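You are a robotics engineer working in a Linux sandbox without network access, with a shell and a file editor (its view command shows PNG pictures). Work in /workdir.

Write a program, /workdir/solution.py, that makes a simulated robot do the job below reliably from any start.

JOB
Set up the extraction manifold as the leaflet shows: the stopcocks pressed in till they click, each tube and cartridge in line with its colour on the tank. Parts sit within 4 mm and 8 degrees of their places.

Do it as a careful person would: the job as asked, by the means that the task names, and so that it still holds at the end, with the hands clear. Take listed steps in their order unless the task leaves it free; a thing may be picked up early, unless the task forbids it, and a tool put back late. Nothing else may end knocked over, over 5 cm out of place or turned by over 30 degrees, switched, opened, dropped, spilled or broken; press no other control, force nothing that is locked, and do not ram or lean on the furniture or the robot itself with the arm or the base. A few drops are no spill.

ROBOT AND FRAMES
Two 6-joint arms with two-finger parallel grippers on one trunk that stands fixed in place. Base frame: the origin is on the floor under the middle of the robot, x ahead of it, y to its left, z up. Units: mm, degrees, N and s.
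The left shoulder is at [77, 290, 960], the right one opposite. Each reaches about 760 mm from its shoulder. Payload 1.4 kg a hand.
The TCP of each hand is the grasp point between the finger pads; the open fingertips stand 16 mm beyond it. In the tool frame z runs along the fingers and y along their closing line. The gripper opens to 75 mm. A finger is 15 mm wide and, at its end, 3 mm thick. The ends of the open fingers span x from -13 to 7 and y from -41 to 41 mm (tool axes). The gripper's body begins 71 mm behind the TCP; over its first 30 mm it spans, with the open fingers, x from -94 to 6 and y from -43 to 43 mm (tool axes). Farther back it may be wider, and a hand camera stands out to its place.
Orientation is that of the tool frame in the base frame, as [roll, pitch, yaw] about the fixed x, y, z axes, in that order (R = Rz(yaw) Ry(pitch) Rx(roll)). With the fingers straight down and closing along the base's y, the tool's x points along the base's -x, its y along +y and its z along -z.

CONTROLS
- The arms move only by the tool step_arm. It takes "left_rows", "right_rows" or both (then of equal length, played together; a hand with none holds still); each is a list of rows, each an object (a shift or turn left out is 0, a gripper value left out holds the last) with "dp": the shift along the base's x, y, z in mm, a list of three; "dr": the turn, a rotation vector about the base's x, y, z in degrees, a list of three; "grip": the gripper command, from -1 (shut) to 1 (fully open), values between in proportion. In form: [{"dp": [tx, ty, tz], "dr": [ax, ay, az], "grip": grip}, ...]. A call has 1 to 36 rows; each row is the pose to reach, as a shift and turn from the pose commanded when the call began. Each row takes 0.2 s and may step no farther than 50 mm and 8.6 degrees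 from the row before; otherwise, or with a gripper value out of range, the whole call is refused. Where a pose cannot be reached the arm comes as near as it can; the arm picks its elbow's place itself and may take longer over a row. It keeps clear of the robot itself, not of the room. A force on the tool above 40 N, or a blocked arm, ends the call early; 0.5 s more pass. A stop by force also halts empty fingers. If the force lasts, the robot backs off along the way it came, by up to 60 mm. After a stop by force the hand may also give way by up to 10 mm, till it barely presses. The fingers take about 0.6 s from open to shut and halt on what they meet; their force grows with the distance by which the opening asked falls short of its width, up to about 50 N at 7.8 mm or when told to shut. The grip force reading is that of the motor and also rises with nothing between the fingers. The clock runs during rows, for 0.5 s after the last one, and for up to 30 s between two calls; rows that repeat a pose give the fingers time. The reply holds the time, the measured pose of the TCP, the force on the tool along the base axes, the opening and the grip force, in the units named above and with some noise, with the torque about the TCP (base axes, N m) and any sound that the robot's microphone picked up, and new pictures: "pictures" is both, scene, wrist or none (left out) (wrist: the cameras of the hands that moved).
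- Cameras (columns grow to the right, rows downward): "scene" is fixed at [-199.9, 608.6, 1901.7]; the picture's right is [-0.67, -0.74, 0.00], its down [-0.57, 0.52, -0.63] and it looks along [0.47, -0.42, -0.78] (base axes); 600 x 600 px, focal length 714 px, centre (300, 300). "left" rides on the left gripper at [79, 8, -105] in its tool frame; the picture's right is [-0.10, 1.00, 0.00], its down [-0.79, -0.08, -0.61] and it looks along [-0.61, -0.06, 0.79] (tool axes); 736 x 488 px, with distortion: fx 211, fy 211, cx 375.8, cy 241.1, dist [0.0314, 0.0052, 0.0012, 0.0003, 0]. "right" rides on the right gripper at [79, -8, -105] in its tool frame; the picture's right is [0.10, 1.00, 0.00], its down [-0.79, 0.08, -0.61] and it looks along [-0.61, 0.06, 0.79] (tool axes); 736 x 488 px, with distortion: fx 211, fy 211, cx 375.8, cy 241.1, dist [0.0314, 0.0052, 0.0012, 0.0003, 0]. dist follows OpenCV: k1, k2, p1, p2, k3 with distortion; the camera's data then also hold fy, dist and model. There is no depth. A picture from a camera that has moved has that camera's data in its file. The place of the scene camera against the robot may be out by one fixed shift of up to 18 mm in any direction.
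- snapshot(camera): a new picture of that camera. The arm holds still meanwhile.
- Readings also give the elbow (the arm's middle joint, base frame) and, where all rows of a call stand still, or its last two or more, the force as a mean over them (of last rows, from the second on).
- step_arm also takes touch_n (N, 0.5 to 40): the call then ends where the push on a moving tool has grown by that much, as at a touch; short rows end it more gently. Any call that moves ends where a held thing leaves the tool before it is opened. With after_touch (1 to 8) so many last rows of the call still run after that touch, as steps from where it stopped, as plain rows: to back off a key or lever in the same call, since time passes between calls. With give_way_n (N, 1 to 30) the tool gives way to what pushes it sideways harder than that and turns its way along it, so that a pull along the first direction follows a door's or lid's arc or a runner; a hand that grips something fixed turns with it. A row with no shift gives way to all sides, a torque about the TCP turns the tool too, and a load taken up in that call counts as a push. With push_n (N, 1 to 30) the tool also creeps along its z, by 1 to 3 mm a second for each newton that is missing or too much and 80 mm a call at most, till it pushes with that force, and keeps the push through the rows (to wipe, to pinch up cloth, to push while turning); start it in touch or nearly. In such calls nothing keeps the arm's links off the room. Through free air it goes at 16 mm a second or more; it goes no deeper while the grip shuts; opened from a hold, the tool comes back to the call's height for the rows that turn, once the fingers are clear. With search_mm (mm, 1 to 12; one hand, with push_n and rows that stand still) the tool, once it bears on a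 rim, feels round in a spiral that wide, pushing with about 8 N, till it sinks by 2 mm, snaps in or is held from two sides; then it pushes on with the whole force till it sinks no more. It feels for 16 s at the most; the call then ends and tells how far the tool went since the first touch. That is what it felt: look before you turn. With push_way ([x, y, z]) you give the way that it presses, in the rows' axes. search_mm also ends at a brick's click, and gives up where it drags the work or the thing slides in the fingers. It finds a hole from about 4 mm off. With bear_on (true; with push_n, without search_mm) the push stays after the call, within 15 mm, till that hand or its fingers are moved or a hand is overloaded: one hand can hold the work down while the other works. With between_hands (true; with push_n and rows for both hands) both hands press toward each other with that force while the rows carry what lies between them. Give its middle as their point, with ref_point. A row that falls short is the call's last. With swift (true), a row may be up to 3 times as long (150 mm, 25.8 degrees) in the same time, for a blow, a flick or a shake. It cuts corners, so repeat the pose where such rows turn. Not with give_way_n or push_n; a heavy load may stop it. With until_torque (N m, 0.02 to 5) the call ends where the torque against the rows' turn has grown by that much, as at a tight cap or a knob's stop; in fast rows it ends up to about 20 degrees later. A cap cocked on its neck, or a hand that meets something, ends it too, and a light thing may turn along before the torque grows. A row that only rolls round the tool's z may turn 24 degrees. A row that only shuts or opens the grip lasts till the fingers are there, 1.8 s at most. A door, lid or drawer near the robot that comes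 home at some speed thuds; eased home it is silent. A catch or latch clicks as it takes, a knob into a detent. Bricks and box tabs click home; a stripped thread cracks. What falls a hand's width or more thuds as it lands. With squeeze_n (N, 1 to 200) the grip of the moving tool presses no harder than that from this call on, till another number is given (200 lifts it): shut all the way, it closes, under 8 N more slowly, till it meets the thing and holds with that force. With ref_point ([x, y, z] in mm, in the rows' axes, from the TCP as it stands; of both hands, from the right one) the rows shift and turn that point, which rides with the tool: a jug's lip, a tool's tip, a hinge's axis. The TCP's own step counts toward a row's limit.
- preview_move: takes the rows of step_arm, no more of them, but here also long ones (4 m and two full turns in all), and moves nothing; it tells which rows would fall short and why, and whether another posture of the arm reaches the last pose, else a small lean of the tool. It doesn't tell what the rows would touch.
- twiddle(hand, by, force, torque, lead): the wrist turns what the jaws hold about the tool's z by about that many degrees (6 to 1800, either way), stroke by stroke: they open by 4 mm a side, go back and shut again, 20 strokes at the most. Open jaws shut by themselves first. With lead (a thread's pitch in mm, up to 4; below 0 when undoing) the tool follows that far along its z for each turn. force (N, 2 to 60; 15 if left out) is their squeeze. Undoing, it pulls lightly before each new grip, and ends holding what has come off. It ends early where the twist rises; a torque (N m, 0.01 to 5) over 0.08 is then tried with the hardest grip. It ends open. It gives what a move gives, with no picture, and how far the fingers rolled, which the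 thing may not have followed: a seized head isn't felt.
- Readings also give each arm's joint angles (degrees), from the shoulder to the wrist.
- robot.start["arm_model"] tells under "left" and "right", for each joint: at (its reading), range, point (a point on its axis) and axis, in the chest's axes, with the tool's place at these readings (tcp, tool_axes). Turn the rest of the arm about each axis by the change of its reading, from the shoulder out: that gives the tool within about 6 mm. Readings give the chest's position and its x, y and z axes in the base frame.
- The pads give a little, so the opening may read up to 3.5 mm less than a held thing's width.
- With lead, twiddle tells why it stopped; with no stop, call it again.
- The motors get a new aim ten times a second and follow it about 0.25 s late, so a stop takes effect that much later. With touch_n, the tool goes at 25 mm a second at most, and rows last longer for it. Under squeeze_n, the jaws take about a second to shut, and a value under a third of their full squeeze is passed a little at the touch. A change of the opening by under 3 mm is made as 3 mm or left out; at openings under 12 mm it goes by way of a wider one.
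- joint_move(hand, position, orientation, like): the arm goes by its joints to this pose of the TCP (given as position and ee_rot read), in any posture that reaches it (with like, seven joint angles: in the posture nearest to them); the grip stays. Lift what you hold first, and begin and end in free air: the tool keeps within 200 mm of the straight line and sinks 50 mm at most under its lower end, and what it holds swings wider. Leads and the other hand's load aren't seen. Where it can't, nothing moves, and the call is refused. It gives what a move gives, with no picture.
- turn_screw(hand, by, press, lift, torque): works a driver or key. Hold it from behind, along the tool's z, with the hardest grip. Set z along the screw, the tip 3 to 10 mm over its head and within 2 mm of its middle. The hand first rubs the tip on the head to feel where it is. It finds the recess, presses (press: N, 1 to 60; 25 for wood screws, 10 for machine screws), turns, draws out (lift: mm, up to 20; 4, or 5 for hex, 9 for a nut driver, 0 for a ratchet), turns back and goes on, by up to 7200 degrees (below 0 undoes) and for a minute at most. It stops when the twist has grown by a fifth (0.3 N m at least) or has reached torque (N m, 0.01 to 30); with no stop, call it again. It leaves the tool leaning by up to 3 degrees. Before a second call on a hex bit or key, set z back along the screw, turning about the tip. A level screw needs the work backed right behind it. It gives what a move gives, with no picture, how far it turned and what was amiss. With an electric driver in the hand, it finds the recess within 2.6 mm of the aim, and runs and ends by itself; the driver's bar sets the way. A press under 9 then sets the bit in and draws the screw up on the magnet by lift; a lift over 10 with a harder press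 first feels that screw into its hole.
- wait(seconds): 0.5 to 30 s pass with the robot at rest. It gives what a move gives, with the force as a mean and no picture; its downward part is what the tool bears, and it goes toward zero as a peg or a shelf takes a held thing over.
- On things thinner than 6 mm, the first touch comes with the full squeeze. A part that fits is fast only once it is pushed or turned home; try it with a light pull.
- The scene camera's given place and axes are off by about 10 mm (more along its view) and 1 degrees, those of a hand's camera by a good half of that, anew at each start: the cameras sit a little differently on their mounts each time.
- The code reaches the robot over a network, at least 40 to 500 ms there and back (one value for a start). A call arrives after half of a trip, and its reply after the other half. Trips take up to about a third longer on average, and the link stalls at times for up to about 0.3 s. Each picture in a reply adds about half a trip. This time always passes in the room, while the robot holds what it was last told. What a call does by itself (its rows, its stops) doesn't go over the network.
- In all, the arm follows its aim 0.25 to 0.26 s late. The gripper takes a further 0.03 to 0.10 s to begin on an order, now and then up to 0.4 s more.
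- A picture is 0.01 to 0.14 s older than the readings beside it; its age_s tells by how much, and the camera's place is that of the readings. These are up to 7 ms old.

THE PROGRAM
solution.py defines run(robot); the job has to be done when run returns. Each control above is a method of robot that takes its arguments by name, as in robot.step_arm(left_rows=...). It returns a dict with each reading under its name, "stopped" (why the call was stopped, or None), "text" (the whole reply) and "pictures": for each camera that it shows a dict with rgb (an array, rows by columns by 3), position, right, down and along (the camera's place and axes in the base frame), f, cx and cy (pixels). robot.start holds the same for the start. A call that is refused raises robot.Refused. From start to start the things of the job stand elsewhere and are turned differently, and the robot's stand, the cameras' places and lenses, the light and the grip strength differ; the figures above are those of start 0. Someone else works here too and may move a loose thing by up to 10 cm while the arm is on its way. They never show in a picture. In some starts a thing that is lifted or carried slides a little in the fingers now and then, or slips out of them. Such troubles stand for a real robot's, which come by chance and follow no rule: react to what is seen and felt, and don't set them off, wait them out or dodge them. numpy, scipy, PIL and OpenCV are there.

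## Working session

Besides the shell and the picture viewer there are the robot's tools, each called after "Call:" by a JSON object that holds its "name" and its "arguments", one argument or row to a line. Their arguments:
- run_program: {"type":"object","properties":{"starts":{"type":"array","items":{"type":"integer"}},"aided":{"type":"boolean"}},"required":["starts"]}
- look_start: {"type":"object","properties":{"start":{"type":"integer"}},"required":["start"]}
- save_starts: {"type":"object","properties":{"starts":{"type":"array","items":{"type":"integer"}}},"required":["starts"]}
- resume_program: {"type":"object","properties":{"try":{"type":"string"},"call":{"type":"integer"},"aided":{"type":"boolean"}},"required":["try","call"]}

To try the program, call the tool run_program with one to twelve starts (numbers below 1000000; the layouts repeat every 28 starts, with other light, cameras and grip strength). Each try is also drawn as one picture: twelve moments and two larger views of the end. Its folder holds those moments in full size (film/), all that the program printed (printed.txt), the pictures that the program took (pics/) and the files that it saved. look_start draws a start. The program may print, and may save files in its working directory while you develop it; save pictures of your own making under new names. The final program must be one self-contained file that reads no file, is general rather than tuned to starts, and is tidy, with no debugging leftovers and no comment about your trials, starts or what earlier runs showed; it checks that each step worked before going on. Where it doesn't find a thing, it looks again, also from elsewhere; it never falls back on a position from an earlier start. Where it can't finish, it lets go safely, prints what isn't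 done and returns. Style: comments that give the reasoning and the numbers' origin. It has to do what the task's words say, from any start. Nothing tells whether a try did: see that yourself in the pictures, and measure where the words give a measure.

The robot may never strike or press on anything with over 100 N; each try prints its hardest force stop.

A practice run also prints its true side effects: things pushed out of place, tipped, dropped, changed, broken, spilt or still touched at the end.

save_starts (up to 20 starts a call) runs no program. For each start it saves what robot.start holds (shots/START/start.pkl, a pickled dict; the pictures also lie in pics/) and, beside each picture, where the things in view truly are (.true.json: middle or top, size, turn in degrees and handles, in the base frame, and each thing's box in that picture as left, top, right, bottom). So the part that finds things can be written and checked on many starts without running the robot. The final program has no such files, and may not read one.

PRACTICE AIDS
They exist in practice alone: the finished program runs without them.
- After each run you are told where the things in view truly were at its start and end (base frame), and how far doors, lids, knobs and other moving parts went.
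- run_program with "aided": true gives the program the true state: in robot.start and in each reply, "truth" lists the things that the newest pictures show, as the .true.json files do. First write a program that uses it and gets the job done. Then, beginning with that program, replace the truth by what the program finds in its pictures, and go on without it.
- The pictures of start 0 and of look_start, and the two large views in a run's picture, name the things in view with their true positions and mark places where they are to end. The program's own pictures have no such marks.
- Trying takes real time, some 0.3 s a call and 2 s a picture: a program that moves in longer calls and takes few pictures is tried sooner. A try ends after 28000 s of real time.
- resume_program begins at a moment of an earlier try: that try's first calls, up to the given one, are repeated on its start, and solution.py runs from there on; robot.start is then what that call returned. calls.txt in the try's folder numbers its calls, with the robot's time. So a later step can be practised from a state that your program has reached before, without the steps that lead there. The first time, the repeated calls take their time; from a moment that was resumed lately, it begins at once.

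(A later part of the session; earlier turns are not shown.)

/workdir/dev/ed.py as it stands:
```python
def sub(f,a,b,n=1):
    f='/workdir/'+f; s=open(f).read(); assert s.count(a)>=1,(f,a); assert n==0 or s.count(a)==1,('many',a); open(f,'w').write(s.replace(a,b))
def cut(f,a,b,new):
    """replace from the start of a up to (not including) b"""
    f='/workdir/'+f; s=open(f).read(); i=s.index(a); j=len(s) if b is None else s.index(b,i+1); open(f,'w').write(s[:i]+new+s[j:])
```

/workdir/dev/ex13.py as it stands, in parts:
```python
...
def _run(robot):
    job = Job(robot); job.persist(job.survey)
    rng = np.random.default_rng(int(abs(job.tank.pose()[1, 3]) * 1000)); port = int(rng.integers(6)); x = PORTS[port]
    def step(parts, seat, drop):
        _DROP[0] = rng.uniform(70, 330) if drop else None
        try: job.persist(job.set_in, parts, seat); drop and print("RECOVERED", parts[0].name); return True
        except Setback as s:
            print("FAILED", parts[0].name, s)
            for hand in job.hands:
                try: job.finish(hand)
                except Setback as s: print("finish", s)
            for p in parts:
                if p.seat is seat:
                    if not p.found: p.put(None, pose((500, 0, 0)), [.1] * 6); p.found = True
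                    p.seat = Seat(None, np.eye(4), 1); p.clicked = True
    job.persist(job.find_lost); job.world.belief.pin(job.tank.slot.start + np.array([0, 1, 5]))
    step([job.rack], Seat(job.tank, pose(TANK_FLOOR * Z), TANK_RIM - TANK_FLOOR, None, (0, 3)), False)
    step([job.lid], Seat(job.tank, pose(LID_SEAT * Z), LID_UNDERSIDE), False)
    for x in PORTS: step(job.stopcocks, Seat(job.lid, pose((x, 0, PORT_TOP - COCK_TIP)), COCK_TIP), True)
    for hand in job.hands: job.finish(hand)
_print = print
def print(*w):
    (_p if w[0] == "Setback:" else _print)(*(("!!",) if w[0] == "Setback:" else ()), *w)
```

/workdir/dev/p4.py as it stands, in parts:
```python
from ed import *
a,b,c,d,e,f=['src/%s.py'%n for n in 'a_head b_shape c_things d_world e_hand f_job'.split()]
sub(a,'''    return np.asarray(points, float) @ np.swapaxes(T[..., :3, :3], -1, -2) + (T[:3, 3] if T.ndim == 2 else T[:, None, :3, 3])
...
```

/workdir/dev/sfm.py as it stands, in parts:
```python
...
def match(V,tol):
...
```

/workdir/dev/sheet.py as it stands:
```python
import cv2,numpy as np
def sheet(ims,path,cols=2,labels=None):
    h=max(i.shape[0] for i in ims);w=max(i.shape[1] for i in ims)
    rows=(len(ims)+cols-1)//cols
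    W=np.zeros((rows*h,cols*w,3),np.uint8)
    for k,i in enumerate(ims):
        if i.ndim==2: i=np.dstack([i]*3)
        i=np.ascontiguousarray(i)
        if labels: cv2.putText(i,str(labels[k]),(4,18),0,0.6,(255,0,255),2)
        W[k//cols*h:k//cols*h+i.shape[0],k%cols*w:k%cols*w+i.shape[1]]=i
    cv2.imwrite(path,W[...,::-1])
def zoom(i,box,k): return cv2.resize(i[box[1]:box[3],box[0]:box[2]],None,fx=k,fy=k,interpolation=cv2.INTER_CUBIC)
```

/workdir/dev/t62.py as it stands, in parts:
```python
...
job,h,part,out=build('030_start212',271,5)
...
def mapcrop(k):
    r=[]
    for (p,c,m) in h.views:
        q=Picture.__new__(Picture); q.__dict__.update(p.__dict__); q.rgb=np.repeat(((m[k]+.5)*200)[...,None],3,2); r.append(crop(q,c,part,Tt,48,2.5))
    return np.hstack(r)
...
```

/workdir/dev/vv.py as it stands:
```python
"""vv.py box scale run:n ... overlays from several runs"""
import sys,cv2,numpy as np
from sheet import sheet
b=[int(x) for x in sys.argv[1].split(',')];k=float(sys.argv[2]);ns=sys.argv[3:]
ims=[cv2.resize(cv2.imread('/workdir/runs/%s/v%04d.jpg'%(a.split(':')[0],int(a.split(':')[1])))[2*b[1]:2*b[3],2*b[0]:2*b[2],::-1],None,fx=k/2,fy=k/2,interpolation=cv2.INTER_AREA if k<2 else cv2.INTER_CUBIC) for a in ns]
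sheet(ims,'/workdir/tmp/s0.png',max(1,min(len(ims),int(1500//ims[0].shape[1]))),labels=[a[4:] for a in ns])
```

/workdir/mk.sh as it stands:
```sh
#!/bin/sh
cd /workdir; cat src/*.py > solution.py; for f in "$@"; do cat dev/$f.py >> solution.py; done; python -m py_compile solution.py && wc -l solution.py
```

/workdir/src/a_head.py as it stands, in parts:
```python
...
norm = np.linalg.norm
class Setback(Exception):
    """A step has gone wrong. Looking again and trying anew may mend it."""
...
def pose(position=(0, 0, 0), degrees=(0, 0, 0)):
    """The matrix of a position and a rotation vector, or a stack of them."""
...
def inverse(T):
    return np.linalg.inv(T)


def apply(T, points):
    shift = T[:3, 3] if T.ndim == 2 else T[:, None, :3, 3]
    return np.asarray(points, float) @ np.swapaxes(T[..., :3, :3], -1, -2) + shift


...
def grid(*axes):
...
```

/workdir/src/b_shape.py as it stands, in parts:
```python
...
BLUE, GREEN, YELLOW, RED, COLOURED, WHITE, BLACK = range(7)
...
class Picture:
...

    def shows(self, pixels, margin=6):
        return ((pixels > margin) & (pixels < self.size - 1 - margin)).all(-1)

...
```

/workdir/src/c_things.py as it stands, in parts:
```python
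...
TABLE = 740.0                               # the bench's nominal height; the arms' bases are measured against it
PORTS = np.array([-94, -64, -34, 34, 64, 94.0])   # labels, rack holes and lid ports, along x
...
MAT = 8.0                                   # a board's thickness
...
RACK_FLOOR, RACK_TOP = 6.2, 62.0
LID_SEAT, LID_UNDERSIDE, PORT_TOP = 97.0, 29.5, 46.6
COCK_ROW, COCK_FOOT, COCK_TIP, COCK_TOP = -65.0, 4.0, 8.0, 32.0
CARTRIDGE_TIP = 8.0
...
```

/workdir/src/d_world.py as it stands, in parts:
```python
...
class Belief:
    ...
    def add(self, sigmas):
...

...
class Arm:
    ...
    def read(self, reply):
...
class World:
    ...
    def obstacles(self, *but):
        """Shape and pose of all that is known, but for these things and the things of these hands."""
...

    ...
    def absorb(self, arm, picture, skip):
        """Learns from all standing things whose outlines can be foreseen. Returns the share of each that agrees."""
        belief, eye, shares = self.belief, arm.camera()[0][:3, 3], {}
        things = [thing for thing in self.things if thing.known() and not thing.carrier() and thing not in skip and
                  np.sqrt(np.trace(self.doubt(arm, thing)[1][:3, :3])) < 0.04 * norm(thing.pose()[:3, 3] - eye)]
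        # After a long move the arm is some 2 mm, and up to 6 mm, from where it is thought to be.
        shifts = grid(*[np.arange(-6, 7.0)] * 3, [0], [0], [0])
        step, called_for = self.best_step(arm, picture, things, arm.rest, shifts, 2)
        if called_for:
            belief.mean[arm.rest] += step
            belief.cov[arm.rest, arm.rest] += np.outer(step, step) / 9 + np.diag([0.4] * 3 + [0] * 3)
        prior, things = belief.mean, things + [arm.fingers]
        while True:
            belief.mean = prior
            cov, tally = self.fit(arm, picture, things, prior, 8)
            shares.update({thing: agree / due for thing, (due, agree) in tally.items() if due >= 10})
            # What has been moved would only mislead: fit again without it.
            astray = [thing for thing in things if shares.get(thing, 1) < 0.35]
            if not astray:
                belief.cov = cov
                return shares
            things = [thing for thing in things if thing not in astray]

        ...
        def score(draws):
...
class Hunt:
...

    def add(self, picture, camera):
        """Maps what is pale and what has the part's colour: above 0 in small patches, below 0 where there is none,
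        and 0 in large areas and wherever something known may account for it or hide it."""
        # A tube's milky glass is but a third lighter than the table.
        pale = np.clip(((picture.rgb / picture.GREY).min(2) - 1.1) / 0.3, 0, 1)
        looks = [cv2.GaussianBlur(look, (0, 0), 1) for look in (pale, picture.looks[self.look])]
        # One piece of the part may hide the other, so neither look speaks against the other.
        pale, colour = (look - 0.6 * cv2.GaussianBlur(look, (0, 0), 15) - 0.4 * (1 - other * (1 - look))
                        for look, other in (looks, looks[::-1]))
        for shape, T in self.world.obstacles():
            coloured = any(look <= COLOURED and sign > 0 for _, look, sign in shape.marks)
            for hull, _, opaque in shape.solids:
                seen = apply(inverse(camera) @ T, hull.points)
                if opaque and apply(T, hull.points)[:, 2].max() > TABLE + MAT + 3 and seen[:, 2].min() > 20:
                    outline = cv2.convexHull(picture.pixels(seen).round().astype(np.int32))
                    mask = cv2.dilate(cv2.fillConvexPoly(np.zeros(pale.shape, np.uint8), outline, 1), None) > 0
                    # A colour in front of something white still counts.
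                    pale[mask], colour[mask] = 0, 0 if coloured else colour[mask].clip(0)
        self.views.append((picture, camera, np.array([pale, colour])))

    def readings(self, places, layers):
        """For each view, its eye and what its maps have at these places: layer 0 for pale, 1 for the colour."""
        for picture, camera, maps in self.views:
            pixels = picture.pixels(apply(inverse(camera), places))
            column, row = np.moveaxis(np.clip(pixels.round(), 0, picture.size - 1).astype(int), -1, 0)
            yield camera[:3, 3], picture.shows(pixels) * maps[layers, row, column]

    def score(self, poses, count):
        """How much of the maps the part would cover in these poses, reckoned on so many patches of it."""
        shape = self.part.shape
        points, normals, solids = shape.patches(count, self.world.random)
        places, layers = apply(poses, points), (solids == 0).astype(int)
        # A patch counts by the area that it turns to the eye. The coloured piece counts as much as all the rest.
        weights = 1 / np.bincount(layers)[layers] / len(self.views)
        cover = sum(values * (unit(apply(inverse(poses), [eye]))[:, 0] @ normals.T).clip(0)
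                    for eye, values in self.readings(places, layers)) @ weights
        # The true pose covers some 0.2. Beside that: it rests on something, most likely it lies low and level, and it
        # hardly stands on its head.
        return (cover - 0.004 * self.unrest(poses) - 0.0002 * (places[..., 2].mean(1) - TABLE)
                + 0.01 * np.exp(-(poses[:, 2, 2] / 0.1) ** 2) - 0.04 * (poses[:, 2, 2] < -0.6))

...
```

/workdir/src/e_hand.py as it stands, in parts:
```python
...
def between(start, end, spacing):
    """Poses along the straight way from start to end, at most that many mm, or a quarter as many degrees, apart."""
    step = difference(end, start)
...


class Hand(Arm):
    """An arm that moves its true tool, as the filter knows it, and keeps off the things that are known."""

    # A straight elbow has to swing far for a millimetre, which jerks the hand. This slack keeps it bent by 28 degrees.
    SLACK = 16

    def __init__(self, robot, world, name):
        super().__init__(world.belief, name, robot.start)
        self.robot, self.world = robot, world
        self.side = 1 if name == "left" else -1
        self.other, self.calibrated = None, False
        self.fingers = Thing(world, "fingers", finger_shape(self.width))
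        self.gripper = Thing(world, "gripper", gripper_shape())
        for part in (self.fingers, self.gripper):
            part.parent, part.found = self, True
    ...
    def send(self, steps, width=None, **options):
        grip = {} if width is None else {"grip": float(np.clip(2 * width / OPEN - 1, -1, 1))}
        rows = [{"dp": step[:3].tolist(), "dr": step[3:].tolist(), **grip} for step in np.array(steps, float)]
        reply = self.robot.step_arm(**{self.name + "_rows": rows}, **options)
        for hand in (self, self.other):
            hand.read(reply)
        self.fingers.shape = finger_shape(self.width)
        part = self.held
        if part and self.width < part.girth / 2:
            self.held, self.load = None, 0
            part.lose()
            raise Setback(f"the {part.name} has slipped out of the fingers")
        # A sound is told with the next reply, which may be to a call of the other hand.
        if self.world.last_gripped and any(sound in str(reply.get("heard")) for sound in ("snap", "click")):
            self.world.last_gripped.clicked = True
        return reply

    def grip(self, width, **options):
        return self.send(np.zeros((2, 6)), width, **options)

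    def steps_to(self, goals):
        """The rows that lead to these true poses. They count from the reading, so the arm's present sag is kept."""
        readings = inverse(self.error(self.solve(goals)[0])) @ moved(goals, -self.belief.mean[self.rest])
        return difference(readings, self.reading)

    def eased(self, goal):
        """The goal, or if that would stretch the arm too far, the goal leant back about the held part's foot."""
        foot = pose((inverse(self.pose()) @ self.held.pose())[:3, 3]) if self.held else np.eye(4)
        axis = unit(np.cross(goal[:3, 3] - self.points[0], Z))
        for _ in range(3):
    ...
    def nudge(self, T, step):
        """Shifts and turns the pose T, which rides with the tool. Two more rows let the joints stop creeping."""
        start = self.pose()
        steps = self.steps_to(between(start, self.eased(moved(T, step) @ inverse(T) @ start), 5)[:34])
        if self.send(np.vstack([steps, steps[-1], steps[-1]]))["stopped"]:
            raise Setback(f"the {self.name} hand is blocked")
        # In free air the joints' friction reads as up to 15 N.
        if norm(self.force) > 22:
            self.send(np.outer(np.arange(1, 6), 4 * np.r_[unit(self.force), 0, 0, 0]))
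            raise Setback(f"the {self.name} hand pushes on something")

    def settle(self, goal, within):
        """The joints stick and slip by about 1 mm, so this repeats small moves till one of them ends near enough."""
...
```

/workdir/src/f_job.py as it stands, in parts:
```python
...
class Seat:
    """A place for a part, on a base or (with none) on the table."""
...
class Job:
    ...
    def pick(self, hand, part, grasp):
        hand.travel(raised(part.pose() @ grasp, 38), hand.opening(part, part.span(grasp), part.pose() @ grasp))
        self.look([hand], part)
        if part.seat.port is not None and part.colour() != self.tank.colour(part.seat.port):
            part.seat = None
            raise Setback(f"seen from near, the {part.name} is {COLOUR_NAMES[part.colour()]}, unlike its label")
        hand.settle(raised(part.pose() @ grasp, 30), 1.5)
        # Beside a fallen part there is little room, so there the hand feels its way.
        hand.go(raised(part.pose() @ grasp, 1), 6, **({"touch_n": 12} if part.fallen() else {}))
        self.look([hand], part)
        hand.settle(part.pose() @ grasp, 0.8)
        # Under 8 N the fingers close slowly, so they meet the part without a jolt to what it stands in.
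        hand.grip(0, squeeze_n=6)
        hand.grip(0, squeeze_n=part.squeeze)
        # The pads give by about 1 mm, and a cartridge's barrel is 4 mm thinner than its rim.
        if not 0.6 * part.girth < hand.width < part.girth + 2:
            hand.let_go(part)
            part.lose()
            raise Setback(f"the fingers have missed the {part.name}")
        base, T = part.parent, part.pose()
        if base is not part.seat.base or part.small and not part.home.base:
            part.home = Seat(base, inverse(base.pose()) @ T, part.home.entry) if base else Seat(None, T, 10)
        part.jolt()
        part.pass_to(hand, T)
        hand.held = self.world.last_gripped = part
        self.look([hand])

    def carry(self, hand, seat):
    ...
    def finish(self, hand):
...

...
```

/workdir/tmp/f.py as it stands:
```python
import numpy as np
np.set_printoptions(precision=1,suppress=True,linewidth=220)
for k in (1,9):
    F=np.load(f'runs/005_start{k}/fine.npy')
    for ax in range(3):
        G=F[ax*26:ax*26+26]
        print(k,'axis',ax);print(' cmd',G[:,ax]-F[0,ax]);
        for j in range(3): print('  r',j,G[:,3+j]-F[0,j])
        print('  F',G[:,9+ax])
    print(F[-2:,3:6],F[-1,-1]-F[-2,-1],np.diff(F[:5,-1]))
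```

```bash
cd /workdir/runs; awk '$1>=486 && $1<=507' 030_start213/log.txt | cut -c1-170; awk '$1>=674 && $1<=712' 030_start213/log.txt | cut -c1-170; cd ../dev; export OMP_NUM_THREADS=1; ls ../runs/030_start213/v0{69,70,74}*.jpg | sed 's/.*v0//; s/.jpg//' | tr '\n' ' '
```

```text
486   look r jump [-0.2  0.5  0.1] tank 1.00 tube B 0.96 rack 0.24 lid 0.94 tube 0.00 stopc 0.36
487   look l jump [-0.1 -0.1 -0. ] tank 0.91 tube B 1.00 rack 0.26 lid 0.86 stopc 0.82
487   follow stopcock [(22, 15), (17, 13)] [-0.1 -0.4 -0.1 -0.1  1.3  0. ]
488     step r 3 [-0.2  0.5 -2.5] [ 0.1 -0.3  0. ]  -> [554.4, 134.4, 921.2] F [-1.5, -1.2, 1.2] w 11.2 53.6 
489     step r 3 [-0.2  0.4 -1.5] [ 0.1 -0.4  0.1]  -> [553.8, 135.5, 920.6] F [0.0, 0.6, 5.5] w 11.2 53.9 
489 * lower stopcock 0.8 [-0.3  0.4  1.3 -0.1  0.6 -0.1] [-0.7  0.1  6.3]
490     step r 5 [0.9 1.4 2.6] [ 0.4 -0.4  0.1]  -> [553.5, 135.8, 921.1] F [-2.4, -2.2, 1.8] w 11.2 53.4 
491     step r 5 [ -7.3  -6.3 -13.8] [-2.3  2.5  0.1]  -> [553.2, 135.4, 919.9] F [-2.1, -1.8, 3.2] w 11.2 54.2 
492     step r 5 [ -7.6  -6.5 -12.9] [-2.2  2.5  0.1]  -> [551.9, 136.0, 918.4] F [-2.0, -2.7, 5.9] w 11.2 53.8 
493     step r 5 [ -7.6  -7.3 -12.2] [-2.3  2.4  0. ]  -> [551.2, 134.4, 916.3] F [1.9, 1.6, 9.6] w 11.2 53.9 
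494     step r 5 [-5.6 -4.6 -8.1] [-1.4  1.7  0.1]  -> [551.5, 133.4, 914.7] F [-0.1, 1.3, 11.9] w 11.2 54.3 
495     step r 5 [-4.4 -3.8 -6.2] [-1.1  1.3  0.1]  -> [551.0, 133.3, 913.9] F [-1.0, -0.1, 11.8] w 11.2 54.2 
496     step r 5 [-7.  -6.1 -9. ] [-1.8  2.   0.1]  -> [550.8, 132.6, 913.1] F [0.1, 0.8, 13.0] w 11.2 53.9 
497     step r 5 [-8.3 -6.9 -9.9] [-2.   2.3  0.1]  -> [548.7, 132.9, 909.1] F [1.7, 1.5, 15.0] w 11.2 54.1 
498     step r 5 [-6.9 -5.6 -7.7] [-1.5  1.8  0.1]  -> [548.6, 132.1, 908.1] F [3.5, 3.2, 19.3] w 11.2 53.7 
499     step r 5 [-3.  -2.6 -3.8] [-0.7  0.8  0. ]  -> [548.5, 132.0, 907.6] F [2.9, 2.7, 20.1] w 11.2 54.3 
500     step r 5 [-4.5 -4.1 -5.4] [-1.1  1.2  0. ]  -> [547.8, 132.4, 906.3] F [1.3, 2.2, 21.2] w 11.2 54.3 
501     step r 5 [-7.2 -6.1 -7. ] [-1.6  1.9  0.1]  -> [547.9, 131.5, 903.9] F [4.4, 4.7, 22.1] w 11.2 54.5 
502     step r 5 [-1.3 -0.3  1.1] [0.1 0.1 0. ]  -> [547.3, 132.0, 904.5] F [2.0, 1.4, 21.2] w 11.2 53.7 
503     step r 15 [69.8 58.8 92.5] [ 17.4 -20.2  -0.9]  -> [554.3, 135.0, 920.5] F [-2.5, -0.9, 4.3] w 11.2 53.7 
503 * press False 22.1 [-2.5 -0.9  4.3]
504     step r 2 [0. 0. 0.] [0. 0. 0.]  -> [554.0, 134.5, 919.8] F [-0.6, 0.0, 1.7] w 22.1 0.1 
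505     step r 7 [-28.  -17.5  22.3] [ 0.   0.1 -0. ]  -> [524.1, 117.2, 934.3] F [3.3, 2.2, 0.1] w 22.1 0.1 
505 * release lid [ 0.8  0.7 -1.2 -0.1 -0.2 -0.2] rack [ 2.  -0.5 -0.8 -0.1 -0.6 -0. ] real 1619 cpu 151
506   look r jump [ 2.3 -1.6 -1.2] tank 1.00 tube B 1.00 rack 0.30 lid 0.86 tube 0.02 stopc 0.80
507   look l jump [-0.  -0.   0.1] tank 0.86 tube B 1.00 rack 0.22 lid 0.91 stopc 0.70
507 !! Setback: the stopcock sits 1.4 mm and 13.5 degrees off
507 * plan stopcock 16 left (70, 25) seat fall 0 room [8.  6.4] slack [30.8 23.4]
674   look l jump [-0.   0.1  0.1] tank 0.82 tube B 1.00 rack 0.17 lid 0.93 stopc 0.73
674   follow stopcock [(22, 17), (20, 13)] [-0.3 -0.  -0.1 -0.   0.1  0. ]
675     step r 3 [ 0.1 -0.1 -2.4] [ 0.  -0.1  0. ]  -> [543.3, 38.8, 920.5] F [2.8, 2.1, 1.9] w 11.2 54.6 
675 * lower stopcock 0.8 [ 0.4 -0.   1.4  0.1 -0.1 -0. ] [2.8 1.7 2.6]
676     step r 5 [-0.1 -0.1 -1.2] [-0.1  0.1 -0. ]  -> [543.6, 38.4, 920.3] F [2.4, 1.8, 3.3] w 11.2 54.1 
677     step r 5 [-1.8 -1.2 -3.1] [-0.4  0.6  0. ]  -> [544.1, 37.8, 919.7] F [-1.4, -1.5, 0.5] w 11.2 53.3 
678     step r 5 [-10.7  -7.4 -12.2] [-2.1  3.1  0.1]  -> [542.0, 38.7, 918.4] F [-2.7, -1.7, 4.1] w 11.2 53.9 
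679     step r 5 [-9.7 -6.9 -9.8] [-1.9  2.7  0.1]  -> [541.2, 37.4, 916.5] F [-2.0, -1.6, 7.1] w 11.2 53.2 
680     step r 5 [-5.5 -3.7 -5.4] [-1.   1.5  0.1]  -> [540.7, 36.5, 915.6] F [2.0, 1.3, 9.9] w 11.2 54.2 
681     step r 5 [-2.3 -1.  -2.8] [-0.3  0.6  0.1]  -> [540.7, 36.4, 914.9] F [2.0, 1.4, 12.4] w 11.2 54.0 
682     step r 5 [-3.5 -2.4 -3.8] [-0.6  1.   0. ]  -> [539.6, 37.4, 914.4] F [-1.1, -0.7, 11.1] w 11.2 54.1 
683     step r 5 [-10.9  -7.4  -8.8] [-1.9  2.8  0.1]  -> [539.1, 36.4, 912.6] F [2.7, 1.6, 16.0] w 11.2 53.9 
684     step r 5 [-3.1 -2.2 -3.4] [-0.6  0.8  0. ]  -> [538.7, 36.6, 911.7] F [-0.1, 0.9, 15.7] w 11.2 54.0 
685     step r 5 [-6.9 -4.4 -5.4] [-1.1  1.8  0.1]  -> [537.9, 35.5, 909.9] F [1.9, 1.2, 18.2] w 11.2 53.9 
686     step r 5 [-7.4 -5.1 -5.7] [-1.3  1.9  0.1]  -> [537.0, 35.1, 908.8] F [4.1, 2.8, 21.6] w 11.2 54.4 
687     step r 5 [-3.  -1.6 -3.1] [-0.4  0.8  0. ]  -> [536.8, 35.1, 907.3] F [4.0, 2.9, 23.3] w 11.2 54.0 
688     step r 5 [-3.6 -2.1 -3.3] [-0.5  0.9  0. ]  -> [536.2, 35.9, 903.7] F [0.7, 1.5, 22.9] w 11.2 54.1 
689     step r 5 [-9.2 -6.1 -5.8] [-1.5  2.3  0.1]  -> [536.5, 34.1, 901.3] F [3.2, 1.8, 22.9] w 11.2 53.8 
690     step r 5 [-8.8 -5.7 -4.7] [-1.4  2.1  0.1]  -> [535.9, 34.3, 900.5] F [5.5, 3.1, 26.6] w 11.2 53.5 
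691     step r 17 [86.5 57.2 78.4] [ 15.1 -23.   -0.9]  -> [543.7, 38.8, 920.6] F [3.1, 2.7, 2.7] w 11.2 53.7 
691 * press False 26.6 [3.1 2.7 2.7]
692     step r 2 [0. 0. 0.] [0. 0. 0.]  -> [544.5, 40.0, 922.9] F [-3.7, -2.5, -0.6] w 22.1 0.0 
693     step r 7 [-24.3 -10.1  29.9] [ 0.   0.1 -0. ]  -> [521.2, 30.7, 950.2] F [5.0, 2.0, 0.1] w 22.1 0.0 
693 * release lid [ 0.1 -1.1 -1.  -0.1 -0.5  0.2] rack [ 2.  -0.5 -0.7 -0.1 -0.6 -0. ] real 2318 cpu 192
694   look r jump [ 0.9 -0.5 -0.4] tank 0.97 tube B 0.85 rack 0.24 lid 0.95 stopc 0.84
695   look l jump [-0.3  0.2  0.1] tank 0.86 tube B 1.00 rack 0.17 lid 0.96 stopc 0.70
695 !! Setback: the stopcock has not clicked
695 * plan stopcock 18 left (70, 30) seat fall 0 room [6.4 6.4] slack [26.1 19.9]
696     step r 9 [   6.9 -204.7   46.9] [ 2.  -9.1 -8.2]  -> [526.8, -175.4, 997.3] F [4.2, 1.0, 1.0] w 22.1 0.0 
696 * watch right [ 521.4 -185.1  984.6] (15, 49)
697     step l 7 [ -25.4 -154.   -22.9] [  1.1   3.5 -12.3]  -> [548.4, 37.1, 948.5] F [-5.7, 2.7, -2.6] w 22.1 0.0 
698   look l jump [-0.4 -0.1  0.5] tank 0.94 cartrB 0.94 rack 0.12 lid 0.97 stopc 0.80 cartr 0.77
699     step l 4 [-0.7 -0.2 -7.7] [0.4 0.8 0.6]  -> [546.7, 37.2, 938.7] F [2.4, -1.2, 0.2] w 22.1 0.1 
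700     step l 5 [  0.5  -0.7 -29.7] [0.3 0.4 0.1]  -> [547.0, 35.2, 912.1] F [0.2, 0.4, 1.6] w 22.1 0.1 
701   look l jump [0.7 1.  0.2] tank 0.87 cartrB 0.97 rack 0.17 lid 0.90 stopc 0.80 cartr 0.71
702     step l 3 [-0.3  0.1 -2.8] [-0.2 -0.2 -0.2]  -> [546.7, 36.4, 905.3] F [3.3, -2.7, 0.9] w 22.1 0.0 
703     step l 3 [-0.1 -0.6  1.9] [-0.1 -0.3 -0.2]  -> [546.6, 35.3, 906.1] F [1.5, -0.5, -0.4] w 22.1 0.1 
704     step l 3 [-0.   0.3  1.4] [-0.  -0.2 -0.1]  -> [547.0, 35.2, 906.8] F [1.2, -0.4, -1.5] w 22.1 0.1 
705     step l 2 [0. 0. 0.] [0. 0. 0.] {'squeeze_n': 6} -> [547.8, 34.8, 910.5] F [-3.3, 1.3, -1.3] w 11.9 6.0 
706     step l 2 [0. 0. 0.] [0. 0. 0.] {'squeeze_n': 200} -> [547.9, 35.2, 910.4] F [0.4, 0.0, -0.9] w 11.2 53.9 
707   look l jump [-0.3  0.  -0.2] tank 0.91 cartrB 1.00 rack 0.17 lid 0.93 stopc 0.86 cartr 0.79
707   JUMP held stopcock [(22, 12)] [-2.1  0.3  0.6  1.1 15.1  1.8]
707 * pick stopcock 11.2 [ 2.3 -0.8 -0.9  6.9 13.7 -2.1]
708   look l jump [-0.  0. -0.] tank 0.90 cartrB 0.97 rack 0.17 lid 0.93 stopc 0.82 cartr 0.76
709   look r jump [ 0.  -0.3 -0.2] tank 0.89 cartrB 1.00 rack 0.28 lid 0.81 tube 0.95 stopc 0.59
709   follow stopcock [(22, 18), (20, 15)] [-0.5 -0.3  0.7  0.2 -0.1  0.6]
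710     step l 15 [-3.3  1.2 -0.1] [ -6.8 -13.3   3. ]  -> [541.7, 37.8, 908.1] F [2.6, -1.0, 2.9] w 11.2 54.1 
711   look l jump [ 0.   0.3 -0.6] tank 0.98 cartrB 0.90 rack 0.32 lid 0.51 tube 0.23 stopc 0.41 cartr 0.75
712   look r jump [ 0.2  0.3 -0.3] tank 0.83 cartrB 1.00 rack 0.23 lid 0.46 tube 0.95 stopc 0.41
712   follow stopcock [(22, 17), (18, 12)] [-0.1  0.2 -0.6 -0.5 -0.6 -1. ]
694 695 698 701 707 708 709 746 747 749 
```

```bash
cd /workdir/runs; python - <<'E'
import re,glob,numpy as np
np.set_printoptions(precision=1,suppress=True,linewidth=200)
by={}
for f in sorted(glob.glob('030_*/log.txt')):
    for l in open(f).read().split('* report')[-1].splitlines():
        m=re.match(r'\s+(\w+) \[.*?\] \[(.*?)\]',l)
        if m: by.setdefault(m[1],[]).append([float(x) for x in m[2].split()])
for k,v in by.items():
    v=np.array(v); print(k,len(v),'mean',v.mean(0),'sd',v.std(0),'max',abs(v).max(0),'max mm %.1f deg %.1f'%(np.linalg.norm(v[:,:3],axis=1).max(),np.linalg.norm(v[:,3:],axis=1).max()))
E
cd ../dev; python vv.py 150,120,600,440 1.1 030_start214:206 030_start214:207 030_start213:746 030_start213:747 030_start213:749 030_start213:707
```

```text
rack 12 mean [ 0.8 -0.1 -0.4  0.1 -0.4 -0. ] sd [0.9 0.7 0.1 0.1 0.2 0.3] max [2.  1.3 0.7 0.3 0.7 0.8] max mm 2.1 deg 0.9
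lid 12 mean [-0.5 -0.2 -0.8 -0.1 -0.3 -0.1] sd [0.8 1.  0.1 0.1 0.1 0.2] max [1.4 1.6 1.1 0.2 0.6 0.4] max mm 2.2 deg 0.6
tube 72 mean [ 0.   0.1 -0.7  0.   0.   0. ] sd [0.4 0.4 0.1 0.1 0.2 0. ] max [1.1 0.9 0.9 0.3 0.8 0. ] max mm 1.3 deg 0.8
stopcock 72 mean [ 0.1 -0.   0.3 -0.1 -0.3 -0.5] sd [0.1 0.1 0.1 0.1 0.2 0.8] max [0.4 0.3 0.5 0.4 0.8 2.9] max mm 0.6 deg 3.0
cartridge 72 mean [ 0.  -0.1 -0.6  0.  -0.1  0. ] sd [0.3 0.2 0.1 0.2 0.3 0. ] max [0.8 0.6 0.8 0.7 0.7 0. ] max mm 1.1 deg 1.0
```

View /workdir/tmp/s0.png

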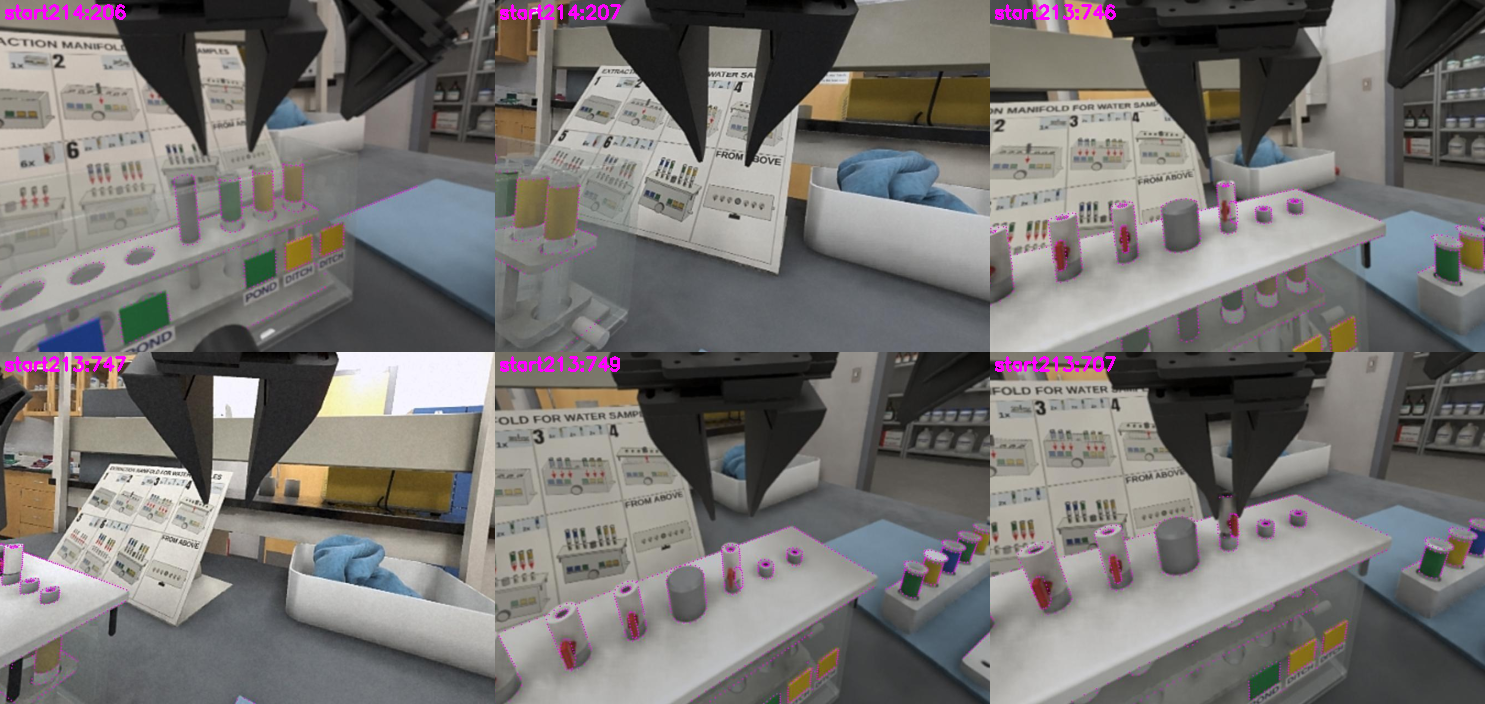

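```bash
cd /workdir/runs; grep -h "out of reach" 02[6-9]_*/log.txt 030_*/log.txt | sed 's/.*step \(.\) \([0-9]*\) .*(row [0-9]*: \([^;]*\);.*/\3/' | sed 's/(1 is.*//' | sort | uniq -c; grep -c "other arm" 02[6-9]_*/log.txt 030_*/log.txt | grep -v ':0'; cd ../dev; export OMP_NUM_THREADS=1 OPENBLAS_NUM_THREADS=1; cp -r ../src ../tmp/src_030; cat > p5.py <<'E'
from ed import *
a,b,c,d,e,f=['src/%s.py'%n for n in 'a_head b_shape c_things d_world e_hand f_job'.split()]
sub(f,'''        self.look([hand], part)
        hand.settle(part.pose() @ grasp, 0.8)''','''        self.look([hand])
        hand.settle(part.pose() @ grasp, 0.8)''')
sub(e,'''    SLACK = 16
''','''    SLACK = 16
    CROWDED = "would meet the other arm"
''')
sub(e,'''            self.world.last_gripped.clicked = True
        return reply
''','''            self.world.last_gripped.clicked = True
        return reply

    def move(self, steps, **options):
        """Plays rows in free air. Returns whether the robot has held the arm back for the other one's sake.

        It keeps the forearms farther apart than the hands are planned to be. The other hand then draws aside."""
        reply, other = self.send(steps, **options), self.other
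        if reply["stopped"]:
            raise Setback(f"the {self.name} hand has met something on its way")
        crowded = "would meet the other arm" in reply["text"] and not other.held
        if crowded:
            other.send(np.outer((0.5, 1), np.r_[30 * other.side * Y - 20 * other.reading[:3, 2], 0, 0, 0]))
        return crowded
''')
sub(e,'''    CROWDED = "would meet the other arm"
''','')
sub(e,'''        while True:
            way = between(self.pose(), goal, pace)
            if self.send(self.steps_to(way[:36]), **options)["stopped"]:
                raise Setback(f"the {self.name} hand has met something on its way")
            if len(way) <= 36:
                return
''','''        for _ in range(8):
            way = between(self.pose(), goal, pace)
            if not self.move(self.steps_to(way[:36]), **options) and len(way) <= 36:
                return
''')
sub(e,'''        if self.send(np.vstack([steps, steps[-1], steps[-1]]))["stopped"]:
            raise Setback(f"the {self.name} hand is blocked")
''','''        self.move(np.vstack([steps, steps[-1], steps[-1]]))
''')
sub(b,'''    def shows(self, pixels, margin=6):''','''    def rays(self):
        """For each pixel, the point that it shows at a depth of 1."""
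        lens = np.column_stack([np.diag(np.r_[self.focus, 0])[:, :2], np.r_[self.middle, 1]])
        pixels = grid(*map(np.arange, self.size[::-1]))[:, None, ::-1].astype(float)
        flat = cv2.undistortPoints(pixels, lens, np.array(self.distortion, float)).reshape(*self.size[::-1], 2)
        return np.dstack([flat, np.ones(self.size[::-1])])

    def shows(self, pixels, margin=6):''')
cut(d,'''    def add(self, picture, camera):''','''    def score(self, poses, count):''','''    def add(self, picture, camera):
        """Maps what is pale and what has the part's colour: above 0 in small patches, below 0 where there is none,
        and 0 in large areas and wherever something known may account for it. Notes how far away that is."""
        # A tube's milky glass is but a third lighter than the table.
        pale = np.clip(((picture.rgb / picture.GREY).min(2) - 1.1) / 0.3, 0, 1)
        looks = [cv2.GaussianBlur(look, (0, 0), 1) for look in (pale, picture.looks[self.look])]
        # One piece of the part may hide the other, so neither look speaks against the other.
        pale, colour = (look - 0.6 * cv2.GaussianBlur(look, (0, 0), 15) - 0.4 * (1 - other * (1 - look))
                        for look, other in (looks, looks[::-1]))
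        # In front of something white there is no telling which it is, and a lack of colour counts half.
        before_white = np.minimum(colour, 1.2 * looks[1] - 0.2).clip(-0.2)
        rays, depths, tinted = picture.rays(), np.full(pale.shape, np.inf), np.zeros(pale.shape, bool)
        for shape, T in self.world.obstacles():
            coloured = any(look <= COLOURED and sign > 0 for _, look, sign in shape.marks)
            for hull, planes, opaque in shape.solids:
                seen, planes = apply(inverse(camera) @ T, hull.points), planes @ inverse(T) @ camera
                if opaque and apply(T, hull.points)[:, 2].max() > TABLE + MAT + 3 and seen[:, 2].min() > 20:
                    outline = cv2.convexHull(picture.pixels(seen).round().astype(np.int32))
                    mask = cv2.dilate(cv2.fillConvexPoly(np.zeros(pale.shape, np.uint8), outline, 1), None) > 0
                    rates = rays[mask] @ planes[:, :3].T + 1e-9
                    depths[mask] = np.minimum(depths[mask], np.where(rates < 0, -planes[:, 3] / rates, 0).max(1))
                    tinted |= mask & coloured
        known = np.isfinite(depths)
        maps = np.array([pale * ~known, np.where(known, before_white, colour) * ~tinted])
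        self.views.append((picture, camera, maps, depths))

    def readings(self, places, layers):
        """For each view, its eye and what its maps have at these places: layer 0 for pale, 1 for the colour."""
        for picture, camera, maps, depths in self.views:
            seen = apply(inverse(camera), places)
            pixels = picture.pixels(seen)
            column, row = np.moveaxis(np.clip(pixels.round(), 0, picture.size - 1).astype(int), -1, 0)
            unhidden = picture.shows(pixels) & (seen[..., 2] < depths[row, column] + 4)
            yield camera[:3, 3], unhidden * maps[layers, row, column]

''')
E
PYTHONPATH=. python p5.py; sed -i 's/for (p,c,m) in h.views/for (p,c,m,_) in h.views/' t62.py; python t62.py; python hunt.py 030_start212:267 030_start212:295 030_start212:315 030_start212:340 030_start212:375 030_start212:413 $(cat sc_cases)
```

```text
      1 461 !! FAILED stopcock the stopcock or its place is out of reach
      3 461 !! Setback: the stopcock or its place is out of reach
      1 471 !! FAILED stopcock the stopcock or its place is out of reach
      3 471 !! Setback: the stopcock or its place is out of reach
      1 509 !! Given up: the stopcock or its place is out of reach
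      8 509 !! Setback: the stopcock or its place is out of reach
     12 joint 4 at its end 
     86 joint 4, 6 at its end 
      1 the arm can't take that pose from this posture
     83 the arm would meet the other arm
     10 the arm would meet the robot's body
029_start12/log.txt:3
029_start20/log.txt:60
029_start3/log.txt:3
029_start9/log.txt:2
030_start221/log.txt:15
[516.85 305.93 752.13] [-0.8  -0.08  0.59]
[517. 306. 752.] [-0.8  -0.08  0.59] pale [ 0.01  0.01  0.02 -0.   -0.  ] col [ 0.05  0.07  0.05 -0.    0.  ] unrest [0.43] score [3.3]
[518. 305. 753.] [-0.81 -0.07  0.58] pale [ 0.01  0.02  0.02 -0.   -0.  ] col [ 0.05  0.07  0.05 -0.    0.  ] unrest [0.] score [3.5]
[518. 305. 753.] [-0.81 -0.07  0.58] pale [ 0.01  0.02  0.02 -0.   -0.  ] col [ 0.05  0.07  0.05 -0.    0.  ] unrest [0.] score [3.6]
030_start212:267 tube [518.4 304.4 753.4] [-0.82 -0.06  0.57] [-0.4   0.78 -0.49] score 0.066 3s
030_start212:295 tube [395.  263.  769.1] [ 0.93  0.38 -0.  ] [ 0.33 -0.82 -0.46] score 0.050 3s
030_start212:315 tube [518.6 304.6 752.9] [-0.81 -0.07  0.58] [0.38 0.69 0.62] score 0.029 3s
030_start212:340 tube [517.8 305.4 754.1] [-0.82 -0.08  0.57] [0.19 0.9  0.4 ] score 0.022 3s
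030_start212:375 tube [332.  -59.4 747.9] [ 0.82  0.57 -0.01] [ 0.56 -0.82 -0.05] score 0.192 3s
030_start212:413 tube [442.7  29.9 747.4] [-0.77 -0.63 -0.  ] [-0.62  0.76 -0.18] score 0.198 3s
025_start10:214 stopcock [428.4 -65.  746. ] [-0.95 -0.31 -0.01] [-0.3   0.92  0.24] score 0.222 3s
025_start12:264 stopcock [362.   23.2 744.8] [ 0.99 -0.1   0.04] [-0.11 -0.9   0.42] score 0.266 3s
025_start13:253 stopcock [371.7 -26.3 745.5] [-0.84 -0.54 -0.01] [-0.51  0.8   0.32] score 0.244 4s
025_start14:267 stopcock [ 335.9 -207.4  745.7] [0.97 0.26 0.02] [ 0.23 -0.9   0.37] score 0.257 4s
025_start15:383 stopcock [495.6 105.1 745.9] [-0.97 -0.23 -0.02] [-0.23  0.93  0.29] score 0.170 3s
025_start15:434 stopcock [482.7  88.7 745.7] [-0.94 -0.34 -0.02] [-0.33  0.9   0.29] score 0.157 3s
025_start15:461 stopcock [426.   64.  745.2] [0.32 0.95 0.02] [ 0.91 -0.32  0.26] score 0.285 3s
025_start9:270 stopcock [406.9  64.4 745.3] [ 0.43  0.9  -0.01] [-0.85  0.41  0.33] score 0.199 3s
028_start205:701 stopcock [ 378.  -374.2  766.4] [-0.32  0.95 -0.01] [0.78 0.27 0.57] score 0.134 3s
028_start205:845 stopcock [498.8 -53.1 880.4] [0.97 0.23 0.01] [ 0.22 -0.96  0.2 ] score 0.071 4s
028_start205:868 stopcock [ 509.1 -327.1  884.2] [ 0. -0.  1.] [ 0.95  0.32 -0.  ] score -0.011 4s
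028_start208:622 stopcock [ 407.1 -183.5  753.6] [-0.75 -0.66 -0.01] [ 0.39 -0.43 -0.81] score 0.085 4s
```

View /workdir/tmp/s0.png

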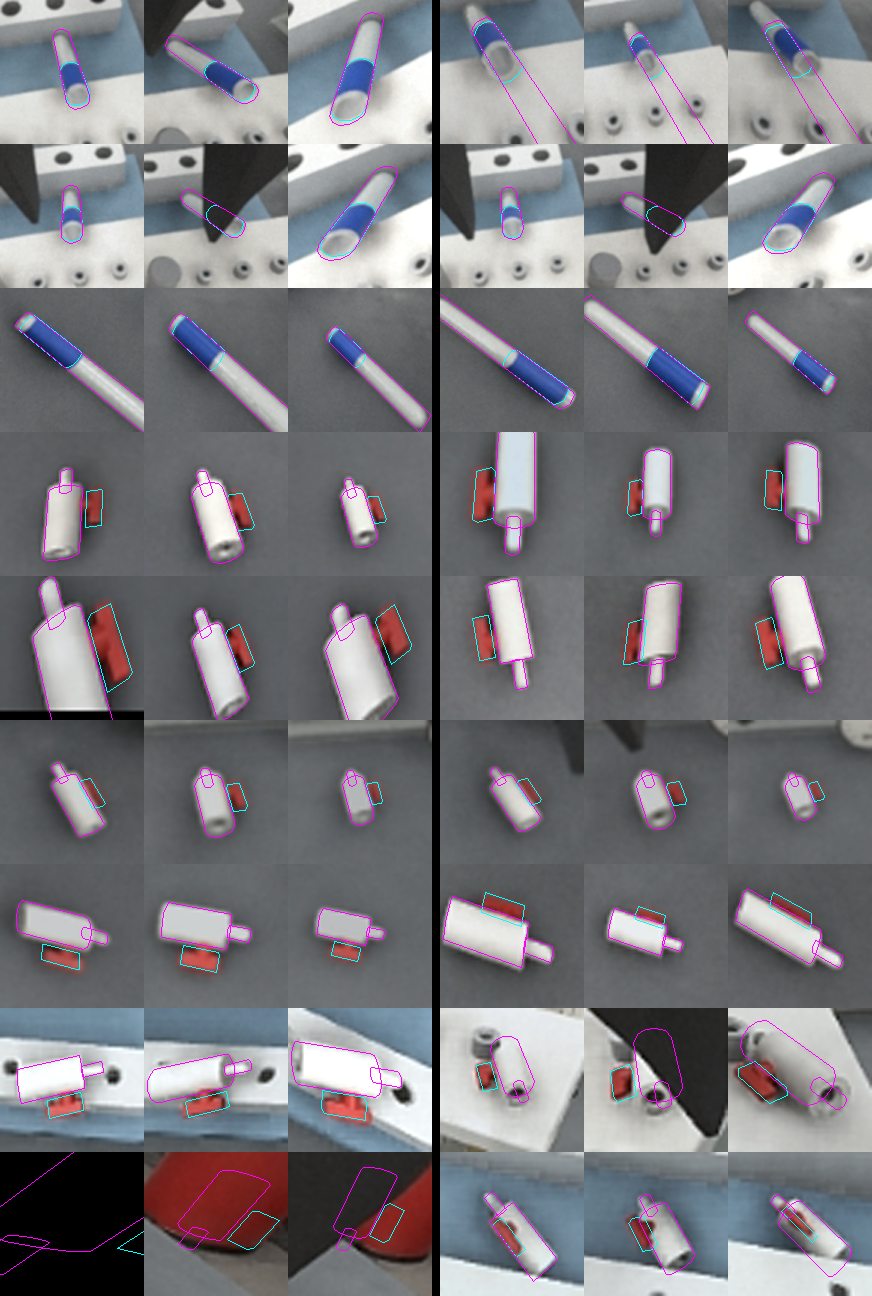

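```bash
cd /workdir/dev; python - <<'E'
s=open('ex13.py').read()
a=s.index("    step([job.lid], Seat"); b=s.index("    for hand in job.hands: job.finish(hand)\n_print")
s=s[:a]+'''    for port in sorted(rng.choice(6, 2, replace=False))[::-1]:
        step(job.tubes, Seat(job.rack, pose((PORTS[port], 0, RACK_FLOOR)), RACK_TOP - RACK_FLOOR, int(port), (0, 6, 12, 20, 30)), True)
    step([job.lid], Seat(job.tank, pose(LID_SEAT * Z), LID_UNDERSIDE), False)
    done = []
    for port in sorted(rng.choice(6, 3, replace=False)):
        seat = Seat(job.lid, pose((PORTS[port], 0, PORT_TOP - COCK_TIP)), COCK_TIP)
        if step(job.stopcocks, seat, True): done += [(int(port), p) for p in job.stopcocks if p.seat is seat]
    for port, p in done[:2]: step(job.cartridges, Seat(p, pose((COCK_TOP - CARTRIDGE_TIP) * Z), CARTRIDGE_TIP, port), True)
'''+s[b:]
s=s.replace("rng.uniform(70, 330)","rng.uniform(70, 280)")
open('ex14.py','w').write(s)
E
cd ..; ./mk.sh debug ex14
```

```text
2017 solution.py
```

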